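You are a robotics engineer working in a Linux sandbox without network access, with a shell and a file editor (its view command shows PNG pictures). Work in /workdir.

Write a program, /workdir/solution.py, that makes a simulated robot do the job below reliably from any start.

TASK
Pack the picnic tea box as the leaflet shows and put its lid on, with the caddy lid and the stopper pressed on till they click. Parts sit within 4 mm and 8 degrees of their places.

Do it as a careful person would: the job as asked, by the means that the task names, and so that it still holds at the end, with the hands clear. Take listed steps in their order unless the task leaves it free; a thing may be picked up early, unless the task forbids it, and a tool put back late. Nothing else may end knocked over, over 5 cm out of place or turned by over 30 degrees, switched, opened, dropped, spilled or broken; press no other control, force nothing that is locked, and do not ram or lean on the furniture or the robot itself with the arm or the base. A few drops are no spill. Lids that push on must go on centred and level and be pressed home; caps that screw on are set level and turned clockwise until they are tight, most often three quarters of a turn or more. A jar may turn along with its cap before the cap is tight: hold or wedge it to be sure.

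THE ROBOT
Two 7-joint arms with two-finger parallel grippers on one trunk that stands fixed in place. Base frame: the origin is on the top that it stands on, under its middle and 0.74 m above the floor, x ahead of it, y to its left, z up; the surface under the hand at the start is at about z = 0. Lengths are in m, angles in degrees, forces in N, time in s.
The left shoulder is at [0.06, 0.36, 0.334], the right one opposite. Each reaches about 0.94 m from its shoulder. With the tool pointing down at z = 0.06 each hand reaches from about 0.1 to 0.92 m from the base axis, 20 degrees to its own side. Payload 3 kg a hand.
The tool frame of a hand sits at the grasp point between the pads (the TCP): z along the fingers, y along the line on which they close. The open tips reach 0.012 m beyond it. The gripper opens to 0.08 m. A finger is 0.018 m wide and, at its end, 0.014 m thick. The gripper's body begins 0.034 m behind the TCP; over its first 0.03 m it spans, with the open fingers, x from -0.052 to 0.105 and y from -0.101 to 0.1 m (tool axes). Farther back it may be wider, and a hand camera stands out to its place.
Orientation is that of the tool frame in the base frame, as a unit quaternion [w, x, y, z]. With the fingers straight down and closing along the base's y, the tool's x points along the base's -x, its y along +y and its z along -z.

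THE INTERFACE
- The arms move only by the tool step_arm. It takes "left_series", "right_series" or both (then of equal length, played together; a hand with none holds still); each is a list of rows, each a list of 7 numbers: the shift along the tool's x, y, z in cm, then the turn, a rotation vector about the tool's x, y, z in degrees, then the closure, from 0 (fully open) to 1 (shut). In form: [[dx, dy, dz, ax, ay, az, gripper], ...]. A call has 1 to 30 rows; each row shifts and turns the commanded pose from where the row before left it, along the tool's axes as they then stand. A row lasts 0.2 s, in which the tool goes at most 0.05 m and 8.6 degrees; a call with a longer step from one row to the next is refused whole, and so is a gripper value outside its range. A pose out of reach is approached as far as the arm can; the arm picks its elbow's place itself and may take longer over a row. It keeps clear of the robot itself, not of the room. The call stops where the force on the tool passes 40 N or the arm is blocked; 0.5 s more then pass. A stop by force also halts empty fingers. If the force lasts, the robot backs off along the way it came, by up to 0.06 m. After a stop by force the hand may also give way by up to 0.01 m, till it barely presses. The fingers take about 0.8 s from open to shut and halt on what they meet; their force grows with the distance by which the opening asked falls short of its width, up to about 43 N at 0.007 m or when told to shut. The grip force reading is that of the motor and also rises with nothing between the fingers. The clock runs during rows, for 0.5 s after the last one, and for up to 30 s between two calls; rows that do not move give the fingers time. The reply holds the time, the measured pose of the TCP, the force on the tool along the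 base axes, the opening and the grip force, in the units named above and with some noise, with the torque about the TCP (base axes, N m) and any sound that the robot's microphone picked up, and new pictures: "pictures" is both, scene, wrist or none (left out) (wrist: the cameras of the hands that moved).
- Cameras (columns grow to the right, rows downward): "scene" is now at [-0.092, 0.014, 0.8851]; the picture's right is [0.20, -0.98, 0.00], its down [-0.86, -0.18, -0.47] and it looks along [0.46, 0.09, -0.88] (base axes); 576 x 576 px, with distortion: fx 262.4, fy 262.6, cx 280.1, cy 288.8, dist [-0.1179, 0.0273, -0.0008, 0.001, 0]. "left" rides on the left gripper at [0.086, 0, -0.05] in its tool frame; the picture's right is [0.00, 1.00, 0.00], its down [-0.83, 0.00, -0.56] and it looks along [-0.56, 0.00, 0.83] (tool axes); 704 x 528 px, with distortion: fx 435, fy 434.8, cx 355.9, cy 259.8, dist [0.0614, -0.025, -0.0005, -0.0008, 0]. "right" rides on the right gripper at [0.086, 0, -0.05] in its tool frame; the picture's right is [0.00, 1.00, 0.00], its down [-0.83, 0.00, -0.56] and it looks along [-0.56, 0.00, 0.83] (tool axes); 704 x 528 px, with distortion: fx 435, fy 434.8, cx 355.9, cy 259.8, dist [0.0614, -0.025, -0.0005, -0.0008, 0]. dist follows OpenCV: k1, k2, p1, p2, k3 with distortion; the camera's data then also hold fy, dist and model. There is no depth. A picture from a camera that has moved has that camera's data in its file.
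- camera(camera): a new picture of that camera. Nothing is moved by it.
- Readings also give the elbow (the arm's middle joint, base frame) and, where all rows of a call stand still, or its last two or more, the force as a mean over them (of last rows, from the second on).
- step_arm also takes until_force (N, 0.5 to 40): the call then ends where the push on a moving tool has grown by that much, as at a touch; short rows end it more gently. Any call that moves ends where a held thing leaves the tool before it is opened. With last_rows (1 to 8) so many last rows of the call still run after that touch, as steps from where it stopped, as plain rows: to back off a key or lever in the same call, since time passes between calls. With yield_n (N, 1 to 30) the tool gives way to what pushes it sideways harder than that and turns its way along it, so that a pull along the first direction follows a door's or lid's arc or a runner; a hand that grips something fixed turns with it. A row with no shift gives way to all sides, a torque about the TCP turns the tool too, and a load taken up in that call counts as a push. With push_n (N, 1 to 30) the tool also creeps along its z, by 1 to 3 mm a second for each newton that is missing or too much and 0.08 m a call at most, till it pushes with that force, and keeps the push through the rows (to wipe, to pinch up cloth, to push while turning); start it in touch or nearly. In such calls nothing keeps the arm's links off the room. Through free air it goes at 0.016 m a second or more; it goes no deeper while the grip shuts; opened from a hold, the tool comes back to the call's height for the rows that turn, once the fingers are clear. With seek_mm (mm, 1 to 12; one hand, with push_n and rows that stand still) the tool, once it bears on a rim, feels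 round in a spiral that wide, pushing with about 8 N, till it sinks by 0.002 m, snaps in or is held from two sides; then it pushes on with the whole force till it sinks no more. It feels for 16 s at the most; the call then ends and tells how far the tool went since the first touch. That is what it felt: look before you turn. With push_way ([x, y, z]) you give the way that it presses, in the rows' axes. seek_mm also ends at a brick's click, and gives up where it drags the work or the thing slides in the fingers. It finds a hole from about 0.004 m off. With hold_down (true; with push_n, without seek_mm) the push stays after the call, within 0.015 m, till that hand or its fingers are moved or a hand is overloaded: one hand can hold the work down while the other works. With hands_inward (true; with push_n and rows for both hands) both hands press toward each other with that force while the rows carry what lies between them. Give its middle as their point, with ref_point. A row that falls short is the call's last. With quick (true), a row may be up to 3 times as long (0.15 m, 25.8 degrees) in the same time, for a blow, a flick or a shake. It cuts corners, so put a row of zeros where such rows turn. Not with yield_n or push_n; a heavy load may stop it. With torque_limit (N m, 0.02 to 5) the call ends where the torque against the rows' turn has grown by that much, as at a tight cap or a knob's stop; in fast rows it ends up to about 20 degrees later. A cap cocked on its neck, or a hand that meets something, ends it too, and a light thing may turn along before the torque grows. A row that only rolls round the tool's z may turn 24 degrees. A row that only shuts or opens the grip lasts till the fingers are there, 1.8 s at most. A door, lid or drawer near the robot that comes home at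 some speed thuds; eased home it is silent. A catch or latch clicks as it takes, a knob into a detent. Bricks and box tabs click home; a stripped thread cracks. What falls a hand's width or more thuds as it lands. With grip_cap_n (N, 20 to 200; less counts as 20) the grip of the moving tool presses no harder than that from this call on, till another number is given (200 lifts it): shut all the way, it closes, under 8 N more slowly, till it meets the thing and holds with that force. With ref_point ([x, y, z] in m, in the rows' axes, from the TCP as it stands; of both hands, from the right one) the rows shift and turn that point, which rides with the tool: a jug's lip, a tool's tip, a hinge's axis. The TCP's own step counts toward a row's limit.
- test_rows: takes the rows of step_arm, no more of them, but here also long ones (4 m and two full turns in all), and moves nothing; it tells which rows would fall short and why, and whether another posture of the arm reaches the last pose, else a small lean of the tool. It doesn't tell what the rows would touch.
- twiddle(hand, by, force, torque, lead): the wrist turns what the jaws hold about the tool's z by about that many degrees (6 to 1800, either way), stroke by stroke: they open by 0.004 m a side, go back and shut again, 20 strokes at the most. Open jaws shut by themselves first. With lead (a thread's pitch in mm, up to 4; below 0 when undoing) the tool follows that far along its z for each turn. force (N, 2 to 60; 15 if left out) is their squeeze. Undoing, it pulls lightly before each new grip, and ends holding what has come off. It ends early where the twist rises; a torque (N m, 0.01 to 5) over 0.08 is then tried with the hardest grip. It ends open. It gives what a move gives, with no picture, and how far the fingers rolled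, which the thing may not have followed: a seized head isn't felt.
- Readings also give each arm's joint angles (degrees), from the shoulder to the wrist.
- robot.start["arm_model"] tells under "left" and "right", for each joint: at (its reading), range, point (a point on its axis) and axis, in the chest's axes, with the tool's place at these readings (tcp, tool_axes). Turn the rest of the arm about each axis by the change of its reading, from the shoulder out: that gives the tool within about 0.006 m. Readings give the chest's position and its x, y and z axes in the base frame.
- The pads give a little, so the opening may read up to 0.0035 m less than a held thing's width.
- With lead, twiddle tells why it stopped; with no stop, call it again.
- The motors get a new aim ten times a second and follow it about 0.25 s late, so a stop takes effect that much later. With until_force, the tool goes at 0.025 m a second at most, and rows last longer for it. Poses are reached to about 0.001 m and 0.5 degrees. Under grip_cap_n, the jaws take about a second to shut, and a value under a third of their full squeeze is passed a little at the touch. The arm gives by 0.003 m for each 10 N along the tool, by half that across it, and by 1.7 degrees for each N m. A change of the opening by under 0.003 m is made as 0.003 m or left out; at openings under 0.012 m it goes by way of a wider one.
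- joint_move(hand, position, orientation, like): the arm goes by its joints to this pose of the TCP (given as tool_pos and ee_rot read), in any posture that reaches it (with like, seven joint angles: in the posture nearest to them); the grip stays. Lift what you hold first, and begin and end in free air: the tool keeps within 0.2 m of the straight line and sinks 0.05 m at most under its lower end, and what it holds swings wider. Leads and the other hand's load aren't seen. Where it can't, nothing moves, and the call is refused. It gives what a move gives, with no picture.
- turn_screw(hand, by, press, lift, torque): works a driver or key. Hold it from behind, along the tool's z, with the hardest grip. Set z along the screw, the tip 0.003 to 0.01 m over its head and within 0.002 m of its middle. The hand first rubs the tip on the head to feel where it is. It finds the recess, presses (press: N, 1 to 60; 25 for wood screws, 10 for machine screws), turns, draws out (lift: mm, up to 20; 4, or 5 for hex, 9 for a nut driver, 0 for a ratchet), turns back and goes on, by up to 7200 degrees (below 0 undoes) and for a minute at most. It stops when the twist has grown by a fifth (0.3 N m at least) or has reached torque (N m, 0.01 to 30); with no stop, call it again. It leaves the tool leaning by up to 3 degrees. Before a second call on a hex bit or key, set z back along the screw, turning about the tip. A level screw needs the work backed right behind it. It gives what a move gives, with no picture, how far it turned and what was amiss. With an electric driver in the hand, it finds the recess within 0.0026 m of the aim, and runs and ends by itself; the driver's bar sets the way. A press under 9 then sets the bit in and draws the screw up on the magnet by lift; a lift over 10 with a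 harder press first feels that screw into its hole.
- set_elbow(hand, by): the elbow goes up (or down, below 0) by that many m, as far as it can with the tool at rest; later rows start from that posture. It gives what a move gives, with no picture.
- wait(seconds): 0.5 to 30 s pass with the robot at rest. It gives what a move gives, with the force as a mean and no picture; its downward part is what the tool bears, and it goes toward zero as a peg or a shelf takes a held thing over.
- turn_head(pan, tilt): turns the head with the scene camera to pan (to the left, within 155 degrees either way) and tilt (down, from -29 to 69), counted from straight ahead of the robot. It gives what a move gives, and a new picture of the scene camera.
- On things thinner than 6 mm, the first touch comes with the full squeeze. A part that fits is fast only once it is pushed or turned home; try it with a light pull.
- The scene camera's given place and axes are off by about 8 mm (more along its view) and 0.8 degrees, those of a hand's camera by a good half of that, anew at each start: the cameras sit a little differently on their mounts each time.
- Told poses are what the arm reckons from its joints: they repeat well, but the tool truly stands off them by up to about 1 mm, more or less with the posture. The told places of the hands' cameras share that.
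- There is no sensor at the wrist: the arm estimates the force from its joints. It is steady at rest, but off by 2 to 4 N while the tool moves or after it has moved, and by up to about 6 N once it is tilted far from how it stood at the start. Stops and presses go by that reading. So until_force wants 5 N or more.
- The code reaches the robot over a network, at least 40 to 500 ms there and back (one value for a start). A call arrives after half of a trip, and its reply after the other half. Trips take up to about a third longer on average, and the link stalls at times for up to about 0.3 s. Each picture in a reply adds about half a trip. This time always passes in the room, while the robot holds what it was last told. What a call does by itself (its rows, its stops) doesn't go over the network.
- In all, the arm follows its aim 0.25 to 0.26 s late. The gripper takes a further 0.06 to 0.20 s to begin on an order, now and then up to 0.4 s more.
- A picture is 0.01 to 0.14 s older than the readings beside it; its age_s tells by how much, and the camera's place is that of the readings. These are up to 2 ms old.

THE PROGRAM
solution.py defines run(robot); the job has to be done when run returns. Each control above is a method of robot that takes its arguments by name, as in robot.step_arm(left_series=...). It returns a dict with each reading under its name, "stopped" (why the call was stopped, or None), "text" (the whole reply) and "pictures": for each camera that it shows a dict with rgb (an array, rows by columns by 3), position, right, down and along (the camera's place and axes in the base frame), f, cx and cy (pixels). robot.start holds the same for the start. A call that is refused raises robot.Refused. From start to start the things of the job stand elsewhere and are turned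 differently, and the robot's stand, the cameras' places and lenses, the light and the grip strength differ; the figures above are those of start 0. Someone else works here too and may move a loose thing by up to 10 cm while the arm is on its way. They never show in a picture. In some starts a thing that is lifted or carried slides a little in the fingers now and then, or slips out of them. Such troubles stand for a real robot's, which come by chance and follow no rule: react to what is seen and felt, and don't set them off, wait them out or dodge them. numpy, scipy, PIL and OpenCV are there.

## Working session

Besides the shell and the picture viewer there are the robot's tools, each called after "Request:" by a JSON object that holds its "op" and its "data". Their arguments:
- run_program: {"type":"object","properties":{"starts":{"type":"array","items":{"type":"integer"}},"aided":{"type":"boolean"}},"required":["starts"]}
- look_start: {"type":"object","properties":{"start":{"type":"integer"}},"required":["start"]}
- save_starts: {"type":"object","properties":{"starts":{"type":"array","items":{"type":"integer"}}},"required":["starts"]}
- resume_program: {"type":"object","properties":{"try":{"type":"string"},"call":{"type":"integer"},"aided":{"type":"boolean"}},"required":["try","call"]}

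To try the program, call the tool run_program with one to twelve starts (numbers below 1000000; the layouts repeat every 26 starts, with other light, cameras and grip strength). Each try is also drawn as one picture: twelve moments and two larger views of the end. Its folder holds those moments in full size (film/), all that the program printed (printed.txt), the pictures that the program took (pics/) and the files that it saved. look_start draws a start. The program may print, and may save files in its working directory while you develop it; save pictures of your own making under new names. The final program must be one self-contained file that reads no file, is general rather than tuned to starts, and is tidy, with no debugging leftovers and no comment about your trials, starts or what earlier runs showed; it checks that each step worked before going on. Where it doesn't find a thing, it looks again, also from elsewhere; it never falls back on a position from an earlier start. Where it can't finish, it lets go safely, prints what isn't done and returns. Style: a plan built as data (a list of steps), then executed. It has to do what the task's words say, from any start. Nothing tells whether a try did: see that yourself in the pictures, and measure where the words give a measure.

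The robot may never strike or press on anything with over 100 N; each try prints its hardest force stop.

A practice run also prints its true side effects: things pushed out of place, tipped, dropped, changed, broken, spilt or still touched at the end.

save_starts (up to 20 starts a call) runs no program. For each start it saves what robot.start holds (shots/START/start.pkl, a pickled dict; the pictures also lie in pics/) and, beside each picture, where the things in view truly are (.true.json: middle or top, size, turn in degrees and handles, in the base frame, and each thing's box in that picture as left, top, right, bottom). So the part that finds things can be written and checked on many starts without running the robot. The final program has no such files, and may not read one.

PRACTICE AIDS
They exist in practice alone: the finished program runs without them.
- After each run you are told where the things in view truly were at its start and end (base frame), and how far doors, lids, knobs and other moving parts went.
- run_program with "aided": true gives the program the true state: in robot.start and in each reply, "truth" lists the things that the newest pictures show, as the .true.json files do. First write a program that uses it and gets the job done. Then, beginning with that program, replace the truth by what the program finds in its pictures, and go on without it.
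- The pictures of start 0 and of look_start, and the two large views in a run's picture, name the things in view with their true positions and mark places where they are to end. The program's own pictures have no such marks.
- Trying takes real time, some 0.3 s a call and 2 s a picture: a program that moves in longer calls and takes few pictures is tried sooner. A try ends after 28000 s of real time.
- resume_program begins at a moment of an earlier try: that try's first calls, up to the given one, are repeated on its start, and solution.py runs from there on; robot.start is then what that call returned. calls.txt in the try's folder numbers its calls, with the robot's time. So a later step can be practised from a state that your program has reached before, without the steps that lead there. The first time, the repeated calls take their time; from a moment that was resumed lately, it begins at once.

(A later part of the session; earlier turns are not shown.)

```bash
cd /workdir; sed -n 420,830p solution.py
```

```text
    plates = [slab(18.2, 5, -5.4, 9.6, "plate", side @ shift(0, 11.7 * MM)) for side in sides]
    pads = [slab(18.2, 9.2, -5.4, 9.6, "pad", side @ shift(0, 4.6 * MM)) for side in sides]
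    shanks = [slab(21, 12, -32, -1, "shank", side @ shift(0, 11.5 * MM, -5 * MM) @ turn("x", 36)) for side in sides]
    return [Thing("plates", *plates, pose=tool), Thing("fingers", *pads, *shanks, pose=tool)]


def cast(things, eye, rays):
    """What rays from an eye meet first: the multiple of each ray, the material and its shaded colour."""
    quads = np.vstack([carry(thing.pose, thing.quads) for thing in things]) - eye
    materials = np.hstack([thing.materials for thing in things])
    normals = unit(np.cross(quads[:, 2] - quads[:, 0], quads[:, 3] - quads[:, 1]))
    offsets = (normals * quads[:, 0]).sum(1)
    middle = unit(unit(rays).mean(0))
    cone = angle_between(rays, middle).max() + angle_between(quads, quads[:, :1]).max(1)
    faces = np.flatnonzero((offsets < 0) & (angle_between(quads[:, 0], middle) <= cone))
    fences = np.cross(quads[faces], np.roll(quads[faces], -1, 1)).reshape(-1, 3)
    ray, face = np.nonzero((rays @ fences.T <= 1e-12).reshape(len(rays), -1, 4).all(2))
    face = faces[face]
    along = offsets[face] / (rays[ray] * normals[face]).sum(1)
    order = [k for k in np.argsort(-along) if along[k] > 0]
    depth, material, slope = np.full(len(rays), np.inf), np.zeros(len(rays), int), np.ones(len(rays))
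    ray, face = ray[order], face[order]
    depth[ray], material[ray], slope[ray] = along[order], materials[face], normals[face, 2]
    return depth, material, PALETTE[material] * (0.6 + 0.4 * slope[:, None])


def sample(image, pixels):
    return cv2.remap(image, pixels.astype(np.float32), None, cv2.INTER_LINEAR, borderMode=cv2.BORDER_REPLICATE)


@dataclass
class Match:
    """Points on a thing's edges, and where a picture shows these edges."""
    points: np.ndarray
    pixels: np.ndarray
    normals: np.ndarray
    weights: np.ndarray
    found: np.ndarray


class Picture:
    """A picture of a hand's camera."""

    def __init__(self, shot, arm):
        self.shot, self.arm = shot, arm
        self.rgb = cv2.GaussianBlur(shot["rgb"].astype(np.float32), (0, 0), 0.7)
        self.size = np.array(self.rgb.shape[1::-1])
        self.told = arm.pose @ LENS
        self.fingers = finger_things(arm.pose, arm.opening)
        soft = np.log(cv2.GaussianBlur(self.rgb, (0, 0), 1.5) + DARKNESS)
        self.slopes = np.dstack(np.gradient(soft, axis=(1, 0)))

    @property
    def eye(self):
        return (self.told @ self.arm.mount)[:3, 3]

    def project(self, points):
        x, y, depth = np.moveaxis(carry(inverse(self.told @ self.arm.mount), points), -1, 0)
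        x, y = x / np.maximum(depth, MM), y / np.maximum(depth, MM)
        k1, k2, p1, p2, _ = self.shot["dist"]
        r2 = np.minimum(x * x + y * y, 1.3)
        grow = 1 + k1 * r2 + k2 * r2 * r2 + 2 * p1 * y + 2 * p2 * x
        return np.stack([self.shot["f"] * (x * grow + p2 * r2) + self.shot["cx"],
                         self.shot["fy"] * (y * grow + p1 * r2) + self.shot["cy"]], -1)

    def contains(self, pixels):
        return ((pixels > 5) & (pixels < self.size - 6)).all(-1)

    def colours(self, points):
        """The colours that show at a grid of points; the usual one where they are out of view."""
        pixels = self.project(points)
        return np.where(self.contains(pixels)[..., None], sample(self.rgb, pixels), np.median(self.rgb, (0, 1)))

    def blockers(self, thing):
        """All else that is known to stand about."""
        return [other for other in self.arm.scene + self.fingers if other.known and other.name != thing.name]

    def edges(self, thing):
        """The edge points of a thing that should show, their normals and the change of colour across them."""
        points = carry(thing.pose, thing.points)
        rays, normals = points - self.eye, thing.normals[thing.sides] @ thing.pose[:3, :3].T
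        facing = (normals * rays[:, None]).sum(-1) < 0
        creased = ((normals[:, 0] * normals[:, 1]).sum(1) < 0.6) | (np.ptp(thing.materials[thing.sides], axis=1) > 0)
        chosen = np.flatnonzero(((facing.sum(1) == 1) | facing.all(1) & creased) & self.contains(self.project(points)))
        if not len(chosen):
            return chosen, np.zeros((0, 2)), np.zeros((0, 3))
        rays = rays[chosen]
        reach = np.linalg.norm(rays, axis=1, keepdims=True)
        across = unit(np.cross(rays, thing.tangents[chosen] @ thing.pose[:3, :3].T)) * reach * 1.5 / self.shot["f"]
        fan = np.vstack([rays, rays - across, rays + across])
        depth, material, colour = cast(self.blockers(thing) + [thing], self.eye, fan)
        contrast = np.diff(np.log(colour.reshape(3, -1, 3)[1:] + DARKNESS), axis=0)[0]
        shown = (depth[:len(rays)] > 1 - 1.5 * MM / reach[:, 0]) & (np.linalg.norm(contrast, axis=1) > 0.3)
        shown &= (material.reshape(3, -1) != MATERIALS.index("shank")).all(0)
        normals = unit(self.project(points[chosen] + across) - self.project(points[chosen]))
        return chosen[shown], normals[shown], contrast[shown]

    def match(self, thing, slide, reach):
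        """Slides a thing's outline over the picture by up to `slide` pixels, then seeks each edge within `reach`."""
        chosen, normals, contrast = self.edges(thing)
        pixels = self.project(carry(thing.pose, thing.points[chosen]))
        tint = unit(contrast - 0.8 * contrast.mean(1, keepdims=True))  # Hue counts most: shadows have none.
        strength = (contrast * tint).sum(1)
        weights = np.minimum(strength, 1.2)
        if not len(chosen):
            return Match(thing.points[chosen], pixels, normals, weights, weights > 0)
        if slide:
            moves = np.array(list(product(np.arange(-slide, slide + 1, 2), repeat=2)))
            column, row = np.moveaxis(np.clip(np.round(pixels + moves[:, None]), 0, self.size - 1).astype(int), -1, 0)
            answers = (self.slopes[row, column] * (normals[:, :, None] * tint[:, None]).reshape(-1, 6)).sum(-1)
            fits = np.clip(answers / strength, -0.05, 0.12) @ weights
            pixels = pixels + moves[(fits * (1 - 0.1 * np.linalg.norm(moves, axis=1) / slide)).argmax()]
        steps = np.arange(-reach - 3, reach + 3.1, 0.25)
        profiles = sample(self.rgb, pixels[:, None] + steps[:, None] * normals[:, None])
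        profiles /= profiles.mean(1, keepdims=True) + DARKNESS
        answers = 4 * gaussian_filter1d((profiles * tint[:, None]).sum(-1), 3, axis=1, order=1)
        peaks = (answers > np.roll(answers, 1, 1)) & (answers >= np.roll(answers, -1, 1)) & (np.abs(steps) <= reach)
        answers = np.where(peaks, answers, 0)
        best = (answers * (1 - 0.4 * (steps / reach) ** 2)).argmax(1)
        found = answers[np.arange(len(best)), best] > 0.015 + 0.035 * strength
        return Match(thing.points[chosen], pixels + steps[best, None] * normals, normals, weights, found)

    def misses(self, thing, match):
        """By how many pixels the edges that were found lie beside those of the thing."""
        return ((self.project(carry(thing.pose, match.points)) - match.pixels) * match.normals).sum(1)[match.found]


def spread(x=0.0, y=0.0, z=0.0, roll=0.0, pitch=0.0, yaw=0.0):
    """How far a pose may be off, from mm and degrees."""
    return np.r_[np.array([x, y, z]) * MM, np.radians([roll, pitch, yaw])]


def support(pictures, thing):
    """The share of a thing's edges that the pictures show where they should be, and the edges' amount."""
    matches = [picture.match(thing, 0, 2) for picture in pictures]
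    amount = sum(match.weights.sum() for match in matches)
    return sum(match.weights[match.found].sum() for match in matches) / (amount + 3), amount


def fit(pictures, thing, leeway, slide=12, mount_leeway=spread()):
    """Moves a thing, and the camera on its mount, till its edges fit the pictures."""
    arm, frame = pictures[0].arm, shift(*thing.centre)
    pose, mount, scales = inverse(frame) @ thing.pose, arm.mount, np.r_[leeway, mount_leeway]
    scales[5] *= not thing.spins_freely
    free = np.flatnonzero(scales)
    sights = [(picture, thing) for picture in pictures]
    if mount_leeway.any():
        sights += [(picture, picture.fingers[0]) for picture in pictures]

    def place(values):
        offsets = np.zeros(12)
        offsets[free] = values * scales[free]
        thing.pose, arm.mount = frame @ twist(offsets[:6]) @ pose, mount @ twist(offsets[6:])

    def errors(values, matches, softness):
        place(values)
        misses = np.hstack([picture.misses(shown, match) for (picture, shown), match in zip(sights, matches)])
        weights = np.hstack([match.weights[match.found] for match in matches])
        return np.r_[np.sign(misses) * np.sqrt(weights * np.log1p((misses / softness) ** 2)), values]

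    values = np.zeros(len(free))
    for slide, reach, softness in ((slide, 7, 3.0), (0, 5, 1.5), (0, 3, 0.8)):
        matches = [picture.match(shown, slide, reach) for picture, shown in sights]
        values = least_squares(errors, values, args=(matches, softness), max_nfev=25).x
        place(values)
    return support(pictures, thing)


# ---------------------------------------------------------------- finding

TABLE_DEPTH, TABLE_LENGTH = 0.74, 1.3
ON_TABLE = spread(12, 12, 0, 0, 0, 12)
TINTS = np.array([[0.3, 0.3, 0.3], [1.0, -1.0, 0.0], [0.0, 1.0, -1.0]], np.float32)


def grid(low, high, step, height):
    x, y = np.meshgrid(np.arange(low[0], high[0], step), np.arange(low[1], high[1], step), indexing="ij")
    return np.dstack([x, y, np.full(x.shape, height)])


def tints(rgb):
    """Brightness and hue, in a form that the strength and the colour of the light only add to."""
    return np.log(cv2.GaussianBlur(rgb.astype(np.float32), (0, 0), 0.7) + DARKNESS) @ TINTS.T


def sketch(things, eye, points):
    """The tints that things should show at a grid of points, and where the hand is in the way."""
    _, material, colour = cast(things, eye, points.reshape(-1, 3) - eye)
    hidden = material.reshape(points.shape[:2]) >= OF_THE_HAND
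    return tints(colour.reshape(points.shape)), hidden


def emphasis(drawn):
    """Weights for the tints. Brightness, which shadows change too, counts only as far as it varies in a drawing."""
    brightness, *hues = drawn.reshape(-1, 3).var(0) + 1e-9
    return np.float32([min(np.sqrt(brightness / sum(hues)), 1), 1, 1])


def likeness(pictures, thing):
    """How well a thing accounts for what the pictures show around it and other things do not; 1 at best."""
    half = np.ptp(carry(thing.pose, thing.points), axis=0) @ [[0.6, 0], [0, 0.6], [0.3, 0.3]] + 0.005
    points = grid(thing.centre[:2] - half, thing.centre[:2] + half, np.sqrt(half.prod()) / 16, thing.centre[2])
    products = np.eye(2)
    for picture in pictures:
        shown = picture.contains(picture.project(points))
        if shown.any():
            bare, hidden = sketch(picture.blockers(thing), picture.eye, points)
            drawn, _ = sketch(picture.blockers(thing) + [thing], picture.eye, points)
            changes = (np.array([drawn, tints(picture.colours(points))]) - bare)[:, shown & ~hidden]
            changes *= emphasis(drawn - bare)
            changes = (changes - changes.sum(1, keepdims=True) / (changes.shape[1] + 1)).reshape(2, -1)
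            products += changes @ changes.T
    (drawn, shared), (_, seen) = products
    return max(shared, 0) / np.sqrt(drawn * seen) * np.sqrt(np.clip(shared / drawn, 0, 1))


def guesses(pictures, thing, tilts, area):
    """Poses at which some picture, drawn as a map, looks like the thing from above; the best come first."""
    step, margin = np.clip(thing.size / 40, 2.5 * MM, 5 * MM), thing.size / 2 + 0.025
    found, maps = [], {}
    for pose in thing.rests(tilts):
        half = step * np.ceil(np.abs(carry(pose, thing.points)[:, :2]).max(0) / step + 3)
        drawn, _ = sketch([thing.at(pose)], 20 * UP, grid(-half, half + step / 2, step, 0.0))
        height, weights = round(0.85 * thing.heights(pose)[1], 2), emphasis(drawn)
        drawn *= weights
        for picture in pictures:
            if (picture, height) not in maps:
                low, high = np.clip([picture.eye[:2] - 0.45, picture.eye[:2] + 0.45], *area)
                points = grid(low - margin, high + margin, step, height)
                maps[picture, height] = points, tints(picture.colours(points))
            points, seen = maps[picture, height]
            seen = seen * weights
            gain = cv2.matchTemplate(seen, drawn, cv2.TM_CCOEFF) / ((drawn - drawn.mean((0, 1))) ** 2).sum()
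            scores = cv2.matchTemplate(seen, drawn, cv2.TM_CCOEFF_NORMED) * np.sqrt(np.clip(gain, 0, 1))
            peaks = (scores == cv2.dilate(scores, np.ones((9, 9)))) & (scores > 0.15)
            found += [(scores[row, column], shift(*points[row, column, :2] + half) @ pose, picture)
                      for row, column in np.argwhere(peaks)]
    return [guess[1:] for guess in sorted(found, key=lambda guess: -guess[0])]


def weigh(pictures, twin, slide=12):
    """Fits a guess to the pictures. Gives how sure it is (2 at best), and its pose."""
    return fit(pictures, twin, ON_TABLE, slide)[0] + likeness(pictures, twin), twin.pose


def find(pictures, thing, tilts, area):
    """Seeks a thing over an area of the table. Gives how sure the best find is, and its pose."""
    finds, tried = [(0.0, None)], []
    for pose, picture in guesses(pictures, thing, tilts, area):
        twin, corners = thing.at(pose), carry(pose, [thing.low, thing.high])
        ray = twin.centre - picture.eye
        hidden = cast(picture.blockers(thing), picture.eye, ray[None])[0] < 1.02
        if not hidden and all(np.linalg.norm(corners - other) > 0.25 * thing.size for other in tried):
            tried.append(corners)
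            finds.append(weigh(pictures, twin, 2 * round(22 * thing.size / np.linalg.norm(ray))))
            if len(tried) == 14:
                break
    return max(finds, key=itemgetter(0))


def find_table(pictures):
    """Two corners of the area where things may stand. At both its ends, the red-brown table gives way to the floor."""
    def redness(y):
        nearest = min(pictures, key=lambda picture: abs(picture.eye[1] - y))
        return np.median(tints(nearest.colours(grid((0.15, y - 0.02), (0.45, y + 0.02), 0.005, 0.0)))[..., 1:])

    def contrast(ends):
        return sum(redness(end - outward) - redness(end + outward) for end, outward in zip(ends, (-0.02, 0.02)))

    right, left = max(((y, y + TABLE_LENGTH) for y in np.arange(-0.95, -0.35, 0.01)), key=contrast)
    return np.array([[0.0, right + 0.03], [TABLE_DEPTH, left - 0.03]])


def find_leaflet(pictures, leaflet):
    """Like `find`, for the board that stands at the back of the table and faces the robot."""
    twins = [leaflet.at(shift(x, y) @ turn("z", -90)) for x in (0.55, 0.59) for y in np.arange(-0.6, 0.5, 0.04)]
    twin = max(twins, key=lambda twin: likeness(pictures, twin))
    return fit(pictures, twin, spread(30, 30, 0, 0, 0, 4), 24)[0] + likeness(pictures, twin), twin.pose


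# ---------------------------------------------------------------- moving the arms

FULL_OPENING = 0.08
TIPS, TIP_EDGE = 0.0115, 0.009  # of the fingers, along the tool's z and x
GIVE = 0.3 * MM                 # of the arm, for each newton
HOVER = 0.2
ELBOWS = np.radians([0, 35, -35, 70, -70])


@dataclass
class Margins:
    """The least gaps that a plan may leave."""
    hand: float         # to the things
    links: float        # to the things and to each other
    other_arm: float
    feet: float         # what the robot's own guard adds around the feet of its arms
    joints: float       # to the ends of their ranges, in degrees


# From roomy to tight. The last are for a part in the hand, which is never held quite as it was planned.
MARGINS = [Margins(1 * MM, 0.01, 0.075, 0.032, 4), Margins(-1 * MM, 0.005, 0.045, 0.026, 2),
           Margins(-2 * MM, 0.003, 0.025, 0.018, 1.5), Margins(-8 * MM, 0.0, 0.015, 0.018, 1)]


@dataclass
class Approach:
    """A way for an arm to get to one of some tool poses: straight down from a posture that hovers over it."""
    arm: "Arm"
    score: float
    choice: int
    hover: np.ndarray


def best_of(options):
    return max(filter(None, options), key=attrgetter("score"), default=None)


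class Arm:
    """One arm with its gripper, its camera and what it holds."""

    def __init__(self, robot, name, scene):
        self.robot, self.name, self.scene = robot, name, scene
        self.chain = Chain(robot.start["arm_model"][name], robot.start["chest position"])
        self.parking = np.radians([-152 * self.chain.side, -10, 0, -120, 0, 110, 0])
        self.other, self.dice = None, np.random.default_rng(0)
        self.mount = np.eye(4)
        self.load, self.hold, self.grasp, self.origin = None, None, None, None
        self.heard_click = False
        self.asked = FULL_OPENING
        self.plan_afresh(MARGINS[0])
        self.read(robot.start)

    def plan_afresh(self, margins):
        self.margins, self.chain.foot.berth, self.failed_postures = margins, margins.feet, []

    def read(self, reply):
        self.pose = shift(*reply[f"{self.name}_tool_pos"])
        self.pose[:3, :3] = Rotation.from_quat(np.roll(reply[f"{self.name}_ee_rot"], -1)).as_matrix()
        self.joints = self.chain.joints(np.array(reply[f"{self.name}_joint angles"]))
        self.opening = reply[f"{self.name}_grip_width"]

    def call(self, control, **arguments):
        reply = control(**arguments)
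        self.read(reply)
        self.heard_click |= bool(re.search("heard:.*(snap|click)", reply["text"]))
        if self.load:
            self.load.move(self.pose @ self.hold)
            if self.opening < 0.8 * MM or "left the tool" in (reply["stopped"] or ""):
                load, self.load = self.load, None
                raise Lost(load, f"the {load} slipped out of the fingers")
        return reply

    @property
    def fingertips(self):
        """The middle of what comes down first when the fingers are shut."""
        return carry(self.pose, [(TIP_EDGE * np.clip(-20 * self.pose[2, 0], -1, 1), 0, TIPS)])[0]

    def picture(self):
        self.call(self.robot.wait, seconds=0.5)
        return Picture(self.robot.camera(camera=self.name)["pictures"][self.name], self)

    # -- straight moves

    def play(self, poses, **options):
        """Takes the tool through a stack of poses, one for each row."""
        ways = inverse(np.array([self.pose, *poses[:-1]])) @ poses
        closure = np.full(len(poses), np.clip(1 - self.asked / FULL_OPENING, 0, 1))
        rows = np.column_stack([100 * ways[:, :3, 3], np.degrees(rotation_vector(ways)), closure])
        try:
            return self.call(self.robot.step_arm, **{f"{self.name}_series": rows.tolist()}, **options)
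        except self.robot.Refused as refusal:
            raise Setback(f"the {self.name} arm refused a move: {refusal}") from refusal

    def feel(self, pose, step, **options):
        """Goes straight toward a pose, at most `step` in a row, and tells whether it was stopped."""
        for _ in range(12):
            way = inverse(self.pose) @ pose
            offsets = np.r_[way[:3, 3], rotation_vector(way)]
            count = int(np.ceil(max(np.linalg.norm(offsets[:3]) / step, np.linalg.norm(offsets[3:]) / 0.09, 1)))
            poses = np.array([self.pose @ twist(offsets * (k + 1) / count) for k in range(min(count, 30))])
            stopped = bool(self.play(poses, **options)["stopped"])
            if stopped or count <= 30:
                break
        return stopped

    def glide(self, pose, step=0.02, **options):
        """Goes straight to a pose, through free air."""
        for _ in range(2):
            stopped = self.feel(pose, step, **options)
            if np.linalg.norm((self.pose - pose)[:3, 3]) < 3 * MM:
                return
            if stopped:
                break
        raise Setback(f"the {self.name} hand fell short")

    def touch_down(self, depth):
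        """Goes down slowly, by `depth` at most, till it bears."""
        self.feel(shift(z=-depth) @ self.pose, 1.5 * MM, until_force=6)

    def press(self, force):
        """Presses on what it bears on and eases off again, unless that has clicked; tells whether it has."""
        if not self.heard_click:
            goal = shift(z=-3 * MM - force * GIVE) @ self.pose
            if not self.feel(goal, MM, until_force=force):
                self.feel(shift(z=self.pose[2, 3] - goal[2, 3]) @ self.pose, 0.005)
        return self.heard_click

    def jiggle(self, radius):
        """Circles out and in again with a light push, so that the load finds its opening."""
        phase = np.pi * np.arange(1, 31) / 30
        circles = radius * np.sin(phase) * np.exp(8j * phase)
```

```bash
cd /workdir; sed -n 830,1250p solution.py
```

```text
        circles = radius * np.sin(phase) * np.exp(8j * phase)
        sinking = shift(circles.real, circles.imag, -np.minimum(2 * phase, 1.2 + 0.5 * phase) * MM)
        turning = about(self.load.centre, turn("z", radius / MM / 4 * np.sin(5 * phase)))
        self.play(sinking @ turning @ self.pose, until_force=16)

    def rise(self, height=HOVER):
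        self.glide(shift(z=max(height - self.pose[2, 3], 0)) @ self.pose)

    def grip(self, opening):
        self.asked = opening
        self.play(self.pose[None])

    # -- clearance

    def obstacles(self, ignore=None):
        return [thing for thing in self.scene if thing.known and thing not in (self.load, ignore)]

    def body_balls(self, joints):
        hand = placed_balls(self.chain.tool(joints), hand_balls(FULL_OPENING))
        return np.concatenate([self.chain.balls(joints), hand], -2)

    def hand_room(self, poses, opening, ignore=None):
        """The gaps that the palm and the fingers leave to the things, at each of a stack of tool poses."""
        things, palm = self.obstacles(ignore), placed_balls(poses, PALM_BALLS)
        return np.array([np.minimum(gap_to(things, palm), (palm[..., 2] - palm[..., 3]).min(-1)),
                         gap_to(things, placed_balls(poses, finger_balls(opening)))])

    def link_room(self, joints, balls):
        """The gap that the links leave to the things, and the hand and the wrist to their own arm."""
        links, hand = self.chain.balls(joints), placed_balls(self.chain.tool(joints), balls)
        far_end = np.concatenate([links[:, WRIST], hand], 1)
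        return np.min([gap_to(self.obstacles(), links[:, 9:]), links[:, 9:, 2].min(1) - 0.06,
                       gap_between(far_end, links[:, UPPER_ARM]) - 0.015,
                       gap_between(hand, links[:, FOREARM]) + 0.02], axis=0)

    def approach(self, poses, opening=FULL_OPENING, bias=0.0, ignore=None):
        """The roomiest way to one of a stack of tool poses, or None."""
        least, room = MARGINS[-1] if self.load else self.margins, self.hand_room(poses, opening, ignore)
        worth = bias + np.sqrt(np.clip(room / 0.02, 0, 1)).sum(0) * 1.5
        lifts, balls = np.maximum(HOVER - poses[:, 2, 3], 0), hand_balls(opening)
        tall = [thing for thing in self.obstacles(ignore) if thing.high[2] > HOVER / 2]
        choices, best = np.flatnonzero(np.isfinite(worth) & (room.min(0) > least.hand)), None
        descents = shift(z=np.outer([0.25, 0.5, 0.75, 1], lifts[choices])) @ poses[choices]
        choices = choices[gap_to(tall, placed_balls(descents, balls)).min(0) > least.hand]
        for elbow in ELBOWS:
            if not len(choices) or best and best.score > worth[choices].max() + 2.6 - 0.4 * abs(elbow):
                break
            hovers, fits = self.chain.reach(shift(z=lifts[choices]) @ poses[choices], np.full(len(choices), elbow))
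            fits &= self.chain.slack(hovers) > least.joints
            for posture in self.failed_postures:
                fits &= np.abs(self.body_balls(hovers) - self.body_balls(posture)).max((1, 2)) > 0.06
            chosen, hovers = choices[fits], hovers[fits]
            if not len(chosen):
                continue
            halfway, _ = self.chain.follow(shift(z=lifts[chosen] / 2) @ poses[chosen], hovers)
            lows, fits = self.chain.follow(poses[chosen], halfway)
            slack = np.minimum(self.chain.slack(hovers), self.chain.slack(lows))
            bodies = np.concatenate([self.body_balls(hovers), self.body_balls(lows)], 1)
            apart = gap_between(bodies, self.other.body_balls(self.other.parking))
            links = np.minimum(self.link_room(hovers, balls), self.link_room(lows, balls))
            scores = worth[chosen] + np.minimum([slack / 20, links / 0.04, apart / 0.13], 1).sum(0) - 0.4 * abs(elbow)
            scores -= 0.03 * np.abs(hovers - self.joints).max(1) + 0.3 * hovers[:, 4] ** 2
            fits &= (slack > least.joints) & (links > least.links) & (apart > least.other_arm) & (lows[:, 3] < -0.62)
            k = np.where(fits, scores, -np.inf).argmax()
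            if fits[k]:
                best = best_of([best, Approach(self, scores[k], chosen[k], hovers[k])])
        return best

    # -- moves by the joints

    def rooms(self, postures):
        """For each of a stack of postures, how far the gaps that matter on the way exceed what is wanted."""
        balls = np.vstack([hand_balls(self.opening), *([self.load.balls(self.hold)] if self.load else [])])
        hand = placed_balls(self.chain.tool(postures), balls)
        whole = np.concatenate([self.chain.balls(postures), hand], 1)
        return np.column_stack([gap_to(self.obstacles(), hand) - 0.025, self.link_room(postures, balls) - 0.025,
                                gap_between(whole, self.other.body_balls(self.other.joints)) - 0.075,
                                hand[..., 2].min(1) - 0.1])

    def is_clear(self, start, goal, least):
        """Whether the straight way between two postures leaves the least rooms."""
        return (self.rooms(np.linspace(start, goal, 3 + int(np.abs(goal - start).max() / 0.04))) > least).all()

    def detours(self, joints):
        """Postures near a given one from which the way may be more open: raised, swung aside or drawn in."""
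        raised = self.chain.follow(shift(z=0.12) @ self.chain.tool(joints[None]), joints[None])[0][0]
        drawn_in = np.array([joints[0] + joints[2] * np.cos(joints[1]), -0.17, 0, -2.1, 0, 1.93, joints[6]])
        swung = [posture + swing * np.eye(7)[0] for posture in (joints, raised) for swing in (-0.4, 0.4)]
        return [posture for posture in (raised, drawn_in, *swung) if self.chain.slack(posture) > 1]

    def scatter(self, goal, count):
        """Roomy postures strewn around the straight way to a goal."""
        postures = np.linspace(self.joints, goal, 8 * count) + self.dice.normal(0, 0.45, (8 * count, 7))
        postures = postures[(self.chain.slack(postures) > 5) & (self.chain.tool(postures)[:, 2, 2] < -0.3)]
        return self.dice.permutation(postures[(self.rooms(postures) > 0).all(1)])[:count]

    def route(self, goal, extras=()):
        """The shortest series of postures that leads to a goal by clear ways, or None."""
        stops = np.array([self.joints, goal, *self.detours(self.joints), *self.detours(goal), *extras])
        lengths = np.linalg.norm(stops[:, None] - stops, axis=2) + 0.5 * (1 - np.eye(len(stops)))
        least = np.zeros((len(stops), 4))
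        least[:2] = np.minimum(self.rooms(stops[:2]) - 4 * MM, 0)  # Its own ends may well be tight.
        queue, reached = [(0.0, [0])], set()
        while queue:
            _, path = heappop(queue)
            leg = path[-2:]
            if leg[-1] in reached or reached and not self.is_clear(*stops[leg], least[leg].min(0)):
                continue
            if leg[-1] == 1:
                return stops[path]
            reached.add(leg[-1])
            for k in range(len(stops)):
                heappush(queue, (lengths[path, [*path[1:], k]].sum() + lengths[k, 1], [*path, k]))

    def swing(self, joints):
        """Goes straight to a posture: by the joints, or else, as near the other arm, by moving the tool."""
        pose = self.chain.tool(joints)
        try:
            reply = self.call(self.robot.joint_move, hand=self.name, position=pose[:3, 3].tolist(),
                              orientation=np.roll(Rotation.from_matrix(pose[:3, :3]).as_quat(), 1).tolist(),
                              like=self.chain.readings(joints).tolist())
        except self.robot.Refused:
            for pose in self.chain.tool(np.linspace(self.joints, joints, 7)[1:]):
                self.glide(pose)
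        else:
            if reply["stopped"]:
                raise Setback(f"the {self.name} arm was stopped on its way: {reply['stopped']}")

    def travel(self, goal):
        """Goes to a posture if there is a clear way to it, and tells whether there was."""
        stops = self.route(goal)
        if stops is None and (stops := self.route(goal, self.scatter(goal, 30))) is None:
            return False
        for start, end in zip(stops, stops[1:]):
            heights = self.chain.tool(np.linspace(start, end, 9))[:, 2, 3]
            sag = heights[[0, -1]].min() - heights.min()
            legs = 1 + int(max(np.abs(end - start)[:6].max() / 1.2, sag / 0.03))
            for joints in np.linspace(start, end, legs + 1)[1:]:
                self.swing(joints)
        return True

    def park(self):
        goal = np.r_[self.parking[:6], self.joints[6]]
        return np.abs(goal - self.joints).max() < 0.15 or self.travel(goal)

    def hover(self, approach):
        """Sends the other arm out of the way and goes to the start of an approach."""
        with self.trying(approach):
            if not ((self.other.park() or self.park() and self.other.park()) and self.travel(approach.hover)):
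                raise Setback(f"the {self.name} arm found no clear way")

    @contextmanager
    def trying(self, approach):
        """Has later plans avoid an approach that ends in a setback of its own making."""
        try:
            yield
        except Setback as setback:
            if not isinstance(setback, Lost):
                self.failed_postures.append(approach.hover)
            raise


# ---------------------------------------------------------------- keeping track of the things

SURVEYS = ([(0.36, -0.58), (0.36, -0.25), (0.36, 0.42), (0.36, 0.08)],
           [(0.48, 0.45), (0.22, 0.12), (0.48, -0.05), (0.22, -0.15), (0.48, -0.5), (0.2, -0.62)])
SURE = 0.95


def views(point, distances, yaws, tilts):
    """Tool poses at which the camera looks at a point, tilted from straight down."""
    distance, yaw, tilt = np.array(list(product(distances, yaws, tilts)), float).T
    eyes = shift(*point) @ turn("z", yaw) @ turn("y", 180 - tilt) @ shift(z=-distance) @ turn("z", 90)
    return eyes @ inverse(LENS)


class Bench:
    """The two arms and what they know of the things on the table."""

    def __init__(self, robot):
        self.things = catalogue()
        self.box, self.leaflet, self.stand = (self.things[name] for name in ("box", "leaflet", "stand"))
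        scene = [*self.things.values(), *fixtures()]
        self.arms = left, right = Arm(robot, "left", scene), Arm(robot, "right", scene)
        left.other, right.other = right, left
        scene += [left.chain.foot, right.chain.foot]
        self.table, self.surveyed = None, False

    def look(self, arms, poses, bias=0.0):
        """A picture from one of some tool poses, in a list that is empty if none can be reached."""
        for _ in range(3):
            approach = best_of(arm.approach(poses, bias=bias) for arm in arms)
            if not approach:
                break
            with suppress(Setback):
                approach.arm.hover(approach)
                return [approach.arm.picture()]
        return []

    def overview(self, spots):
        """Pictures from high over some spots of the table, each by the arm on that side."""
        yaws = np.arange(-90, 91, 30)
        return [picture for x, y in spots for picture in
                self.look([self.arms[int(y < 0)]], views((x, y, 0), [0.55], yaws, [0]), -np.abs(yaws) / 15)]

    def inspect(self, thing, arm=None, like=None):
        """A picture of a thing from close by; if it can be, by a given arm with its hand turned like a given pose."""
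        for distances, tilts in ([0.17, 0.23], (12, 28)), ([0.23, 0.32], (0, 42, 54)):
            poses = views(thing.centre, thing.size / 2 + np.array(distances), range(0, 360, 20), tilts)
            bias = -10 * poses[:, 2, 3]
            if like is not None:
                bias -= angle_between(poses[:, :3, :2].swapaxes(1, 2), like[:3, :2].T).sum(1) / 60
            if pictures := arm and self.look([arm], poses, bias) or self.look(self.arms, poses, bias):
                return pictures[0]
        raise Setback(f"no hand can look at the {thing}")

    def calibrate(self, arm, pictures):
        """Finds how a camera sits on its mount, from views of the box from three sides."""
        box = self.box
        pictures = [picture for picture in pictures if picture.arm is arm]
        for side in (-90, 0, 100):
            poses = views(box.centre, (0.29, 0.36), side + np.arange(-40, 41, 20), (24, 12, 36))
            usual = views(box.centre, [0.29], [side], [24])
            pictures += self.look([arm], poses, -8 * np.linalg.norm((poses - usual)[:, :3, 3], axis=1))
        for slide in (56, 12, 4):
            share, _ = fit(pictures, box, spread(15, 15, 0, 0, 0, 3), slide, spread(8, 8, 10, 1, 1, 1))
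            box.move(max(box.pose @ turn("z", BOTH_WAYS), key=lambda pose: support(pictures, box.at(pose))[0]))
        if share < 0.65:
            arm.mount = np.eye(4)
            raise Setback(f"the {arm.name} camera's pictures do not fit the box")

    def around(self, thing, reach):
        """The area of the table around a thing."""
        return np.clip(thing.centre[:2] + [[-reach], [reach]], *self.table)

    @staticmethod
    def accept(thing, *finds):
        """Takes the surest of some finds for a thing's pose if it is sure enough, and tells whether it was."""
        sureness, pose = max(finds, key=itemgetter(0))
        thing.move(pose if sureness > SURE else thing.pose, known=sureness > SURE)
        return thing.known

    def survey(self):
        """Calibrates both cameras and finds all things."""
        box, leaflet, pictures = self.box, self.leaflet, []
        for arm in self.arms:
            arm.rise(0.42)
        for spots in SURVEYS:
            pictures += self.overview(spots)
            if pictures:
                self.table = find_table(pictures)
                self.accept(leaflet, find_leaflet(pictures, leaflet))
                self.accept(box, *(find([picture], box, [0], self.table) for picture in pictures))
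            if leaflet.known and box.known:
                break
        else:
            raise Setback("the box and its leaflet were not both found")
        for arm in self.arms:
            self.calibrate(arm, pictures)
        self.accept(leaflet, find_leaflet(pictures, leaflet))
        others = [thing for thing in self.things.values() if not thing.known]
        for thing in others:
            self.accept(thing, find(pictures, thing, thing.tilts[:1], self.table))
        self.search(others, SURVEYS[1:], pictures)
        self.surveyed = True

    def search(self, things, surveys, pictures=()):
        """Looks from one set of spots after another till the things are found, and tells whether they are.

        Each find has to stand a closer look.
        """
        pictures = list(pictures)
        for spots in surveys:
            missing = [thing for thing in things if not thing.known]
            pictures += self.overview(spots) if missing else []
            for thing in missing if pictures else []:
                last = thing.pose
                areas = [self.table] if last is None else [self.table, self.around(thing, 0.12)]
                if self.accept(thing, *(find(pictures, thing, thing.tilts, area) for area in areas)):
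                    with suppress(Setback):
                        close = [self.inspect(thing)]
                        pictures += close
                        anew = find(close, thing, thing.tilts, self.around(thing, 0.02))
                        if not self.accept(thing, weigh(close, thing.at(thing.pose)), anew):
                            thing.move(last, known=False)
        return all(thing.known for thing in things)

    def refit(self, picture, thing, leeway=ON_TABLE):
        """Corrects a thing's pose by a picture. Tells whether it showed there; None if it is out of view."""
        twin = thing.at(thing.pose)
        if support([picture], twin)[1] < 12:
            return None
        share, _ = fit([picture], twin, leeway)
        shown = bool(share > 0.5 or share + likeness([picture], twin) > 0.8)
        if shown:
            thing.move(twin.pose)
        return shown


# ---------------------------------------------------------------- choosing grasps

@dataclass
class Grasp:
    """How the fingers take a part, in mm."""
    width: float            # of what lies between the pads
    opening: float          # on the way in and out
    tips: float             # their height over the part's underside, or over its axis if it is not upright
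    along: float = 0.0      # the place along the part ...
    aside: float = 0.0      # ... and across it
    cant: float = 0.0       # of the fingers, to lie along a wall that flares
    yaw: float = 0.0        # of the closing line, from straight across the part
    upright: bool = True    # whether it is meant for the part the right way up
    drags: bool = False     # whether the part is drawn in from the side as the fingers close
    cost: float = 0.0       # how much less it is liked than the plainest grasp


GRASPS = {
    "bowl": [Grasp(5, 20, 44.5, aside=45.4, cant=2)],
    "caddy": [Grasp(45.5, 56, 29), Grasp(45.5, 60, -11, along=22, upright=False)],
    "caddy lid": [Grasp(46, 57, 3)],
    "tube": [Grasp(4.5, 17, 44, aside=17.7), Grasp(40, 56, -11, along=32, upright=False)],
    "whisk": [Grasp(17, 29, 60), Grasp(17, 32, -8, along=60, upright=False)],
    "flask": [Grasp(21, 32, 45.5), Grasp(41, 56, -12, along=26, upright=False)],
    "stopper": [Grasp(17, 29, 13), Grasp(17, 29, -7, along=24, upright=False),
                *(Grasp(17, 46, -7, along=14.5, yaw=yaw, upright=False, cost=3) for yaw in range(20, 180, 20))],
    "tray": [Grasp(7, 23, 21, aside=66.5)],
    "scoop case": [Grasp(15, 29, 2, along, cost=abs(along) / 30) for along in (0, -35, 35)],
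    "lid": [*(Grasp(13, 34, 17, along, cost=abs(along) / 15) for along in (0, -28, 28)),
            *(Grasp(13, 80, 17, along, 27, drags=True, cost=3 + abs(along) / 15) for along in (0, -25, 25))]}
LEANS = (0, *(side * lean for lean in (10, 20, 24, 30, 38, 45, 52, 60) for side in (-1, 1)))


@dataclass
class Move:
    """A way to get at a part: the approach, the tool's pose in the part's frame, and the grasp or the push."""
    score: float
    approach: Approach
    tool: np.ndarray
    grasp: Grasp = None
    spin: np.ndarray = None     # which of its equal sides the part counts as facing
    end: np.ndarray = None      # the tool's pose where it lets go
    push: np.ndarray = None


def leaning(lean):
    """The pose of a tool that leans about its closing line, with the tips' lowest edge at the origin's height."""
    return shift(z=TIPS * np.cos(np.radians(lean)) + TIP_EDGE * abs(np.sin(np.radians(lean)))) @ turn("y", 180 + lean)


def level_frame(part, along):
    """A frame with x along a part and z up, at a place on its underside, or on its axis if it is not upright."""
    if part.upright:
        return part.pose @ shift(along)
    return shift(*carry(part.pose, [along * UP])[0]) @ turn("z", heading(part.pose[:3, 2]))


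def holds(part):
    """All ways to grip a part as it lies, the cheapest first: cost, grasp and tool pose in the part's frame."""
    ways = []
    for grasp in GRASPS[part.name]:
        if grasp.upright == part.upright:
            under = level_frame(part, grasp.along * MM) @ shift(0, grasp.aside * MM, grasp.tips * MM)
            for lean, flip in product(LEANS, BOTH_WAYS if grasp.aside or grasp.along else (0,)):
                tool = under @ turn("x", -grasp.cant) @ turn("z", grasp.yaw + flip) @ leaning(lean)
                if part.gap(placed_balls(tool, PALM_BALLS)) > 2 * MM:
                    ways.append((grasp.cost + abs(lean) / 15, grasp, inverse(part.pose) @ tool))
    return sorted(ways, key=itemgetter(0))


class Planner(Bench):
    """Works out how to get at the parts."""

    def obstacles(self, ignore=None):
        return self.arms[0].obstacles(ignore)

    def plan_carry(self, part, goals):
        """The best way to grip a part so that the same hand can put it down at one of a stack of poses, or None."""
        moves, dearest, spins = [], np.inf, part.upright_spins
        for (cost, grasp, tool), arm in product(holds(part), self.arms):
            if cost < dearest and abs((goals[0] @ tool)[2, 1]) < 0.2:
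                opening = grasp.opening * MM
                taking = arm.approach(part.pose @ spins @ tool, opening, ignore=part)
                putting = taking and arm.approach(goals @ tool, opening, ignore=part)
                if putting:
                    moves.append(Move(taking.score + putting.score - cost, taking, tool, grasp, spins[taking.choice],
                                      goals[putting.choice] @ tool))
                    dearest = min(dearest, cost + 1.5)
        return best_of(moves)

    def can_hold(self, part, pose):
        """Whether some hand could have hold of a part at a pose."""
        twin = part.at(pose)
        return any(arm.approach(pose @ twin.upright_spins @ tool, grasp.opening * MM, ignore=part)
                   for (_, grasp, tool), arm in product(holds(twin), self.arms))

    def openness(self, places, ignore=None):
        """How freely a hand can work at each of some places: the gap to what is in the way or to the table's end."""
        balls = np.array([[(x, y, 0.055, 0.1)] for x, y in places])
        from_arms = [np.linalg.norm(places - arm.chain.shoulder[:2], axis=1) - 0.28 for arm in self.arms]
        from_ends = np.minimum(places[:, 1] - self.table[0, 1], self.table[1, 1] - places[:, 1]) - 0.1
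        return np.min([gap_to(self.obstacles(ignore), balls), *from_arms, 3 * from_ends], axis=0)

    def free_places(self, part, rest, near):
        """Poses like a resting pose of a part, at the most open places of the table near a point."""
        places = grid((0.26, -0.62), (0.56, 0.5), 0.03, 0.0).reshape(-1, 3)[:, :2]
        clear = gap_to(self.obstacles(), np.array([[(x, y, 0.02, part.size / 2)] for x, y in places])) > 0.01
        scores = np.minimum(self.openness(places), 0.03) - 0.05 * np.linalg.norm(places - near[:2], axis=1) + clear
        rest = shift(*-carry(rest, [part.middle])[0, :2]) @ rest
        return np.array([shift(*places[k]) @ turn("z", yaw) @ rest
                         for k in np.argsort(-scores)[:3] for yaw in range(0, 360, 30)])

    def slides(self, thing, height, distances, worth):
        """Clear ways along the table that gain something: a frame behind the thing, points on the way, and the gain."""
        middle = level_frame(thing, 0.0 if thing.upright else thing.middle[2])
        middle[2, 3] = height
        standing = [other for other in self.obstacles(thing) if not other.holder]
        for bearing, distance in product(range(0, 360, 30 if thing.spins_freely else 90), distances):
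            frame = middle @ turn("z", bearing)
            way = np.linspace(0, distance, 9)[:, None] * frame[:3, 0]
            gain = worth(way[-1]) - worth(way[0])
            gaps = gap_to(standing, placed_balls(shift(*way.T), thing.balls(thing.pose)))
```

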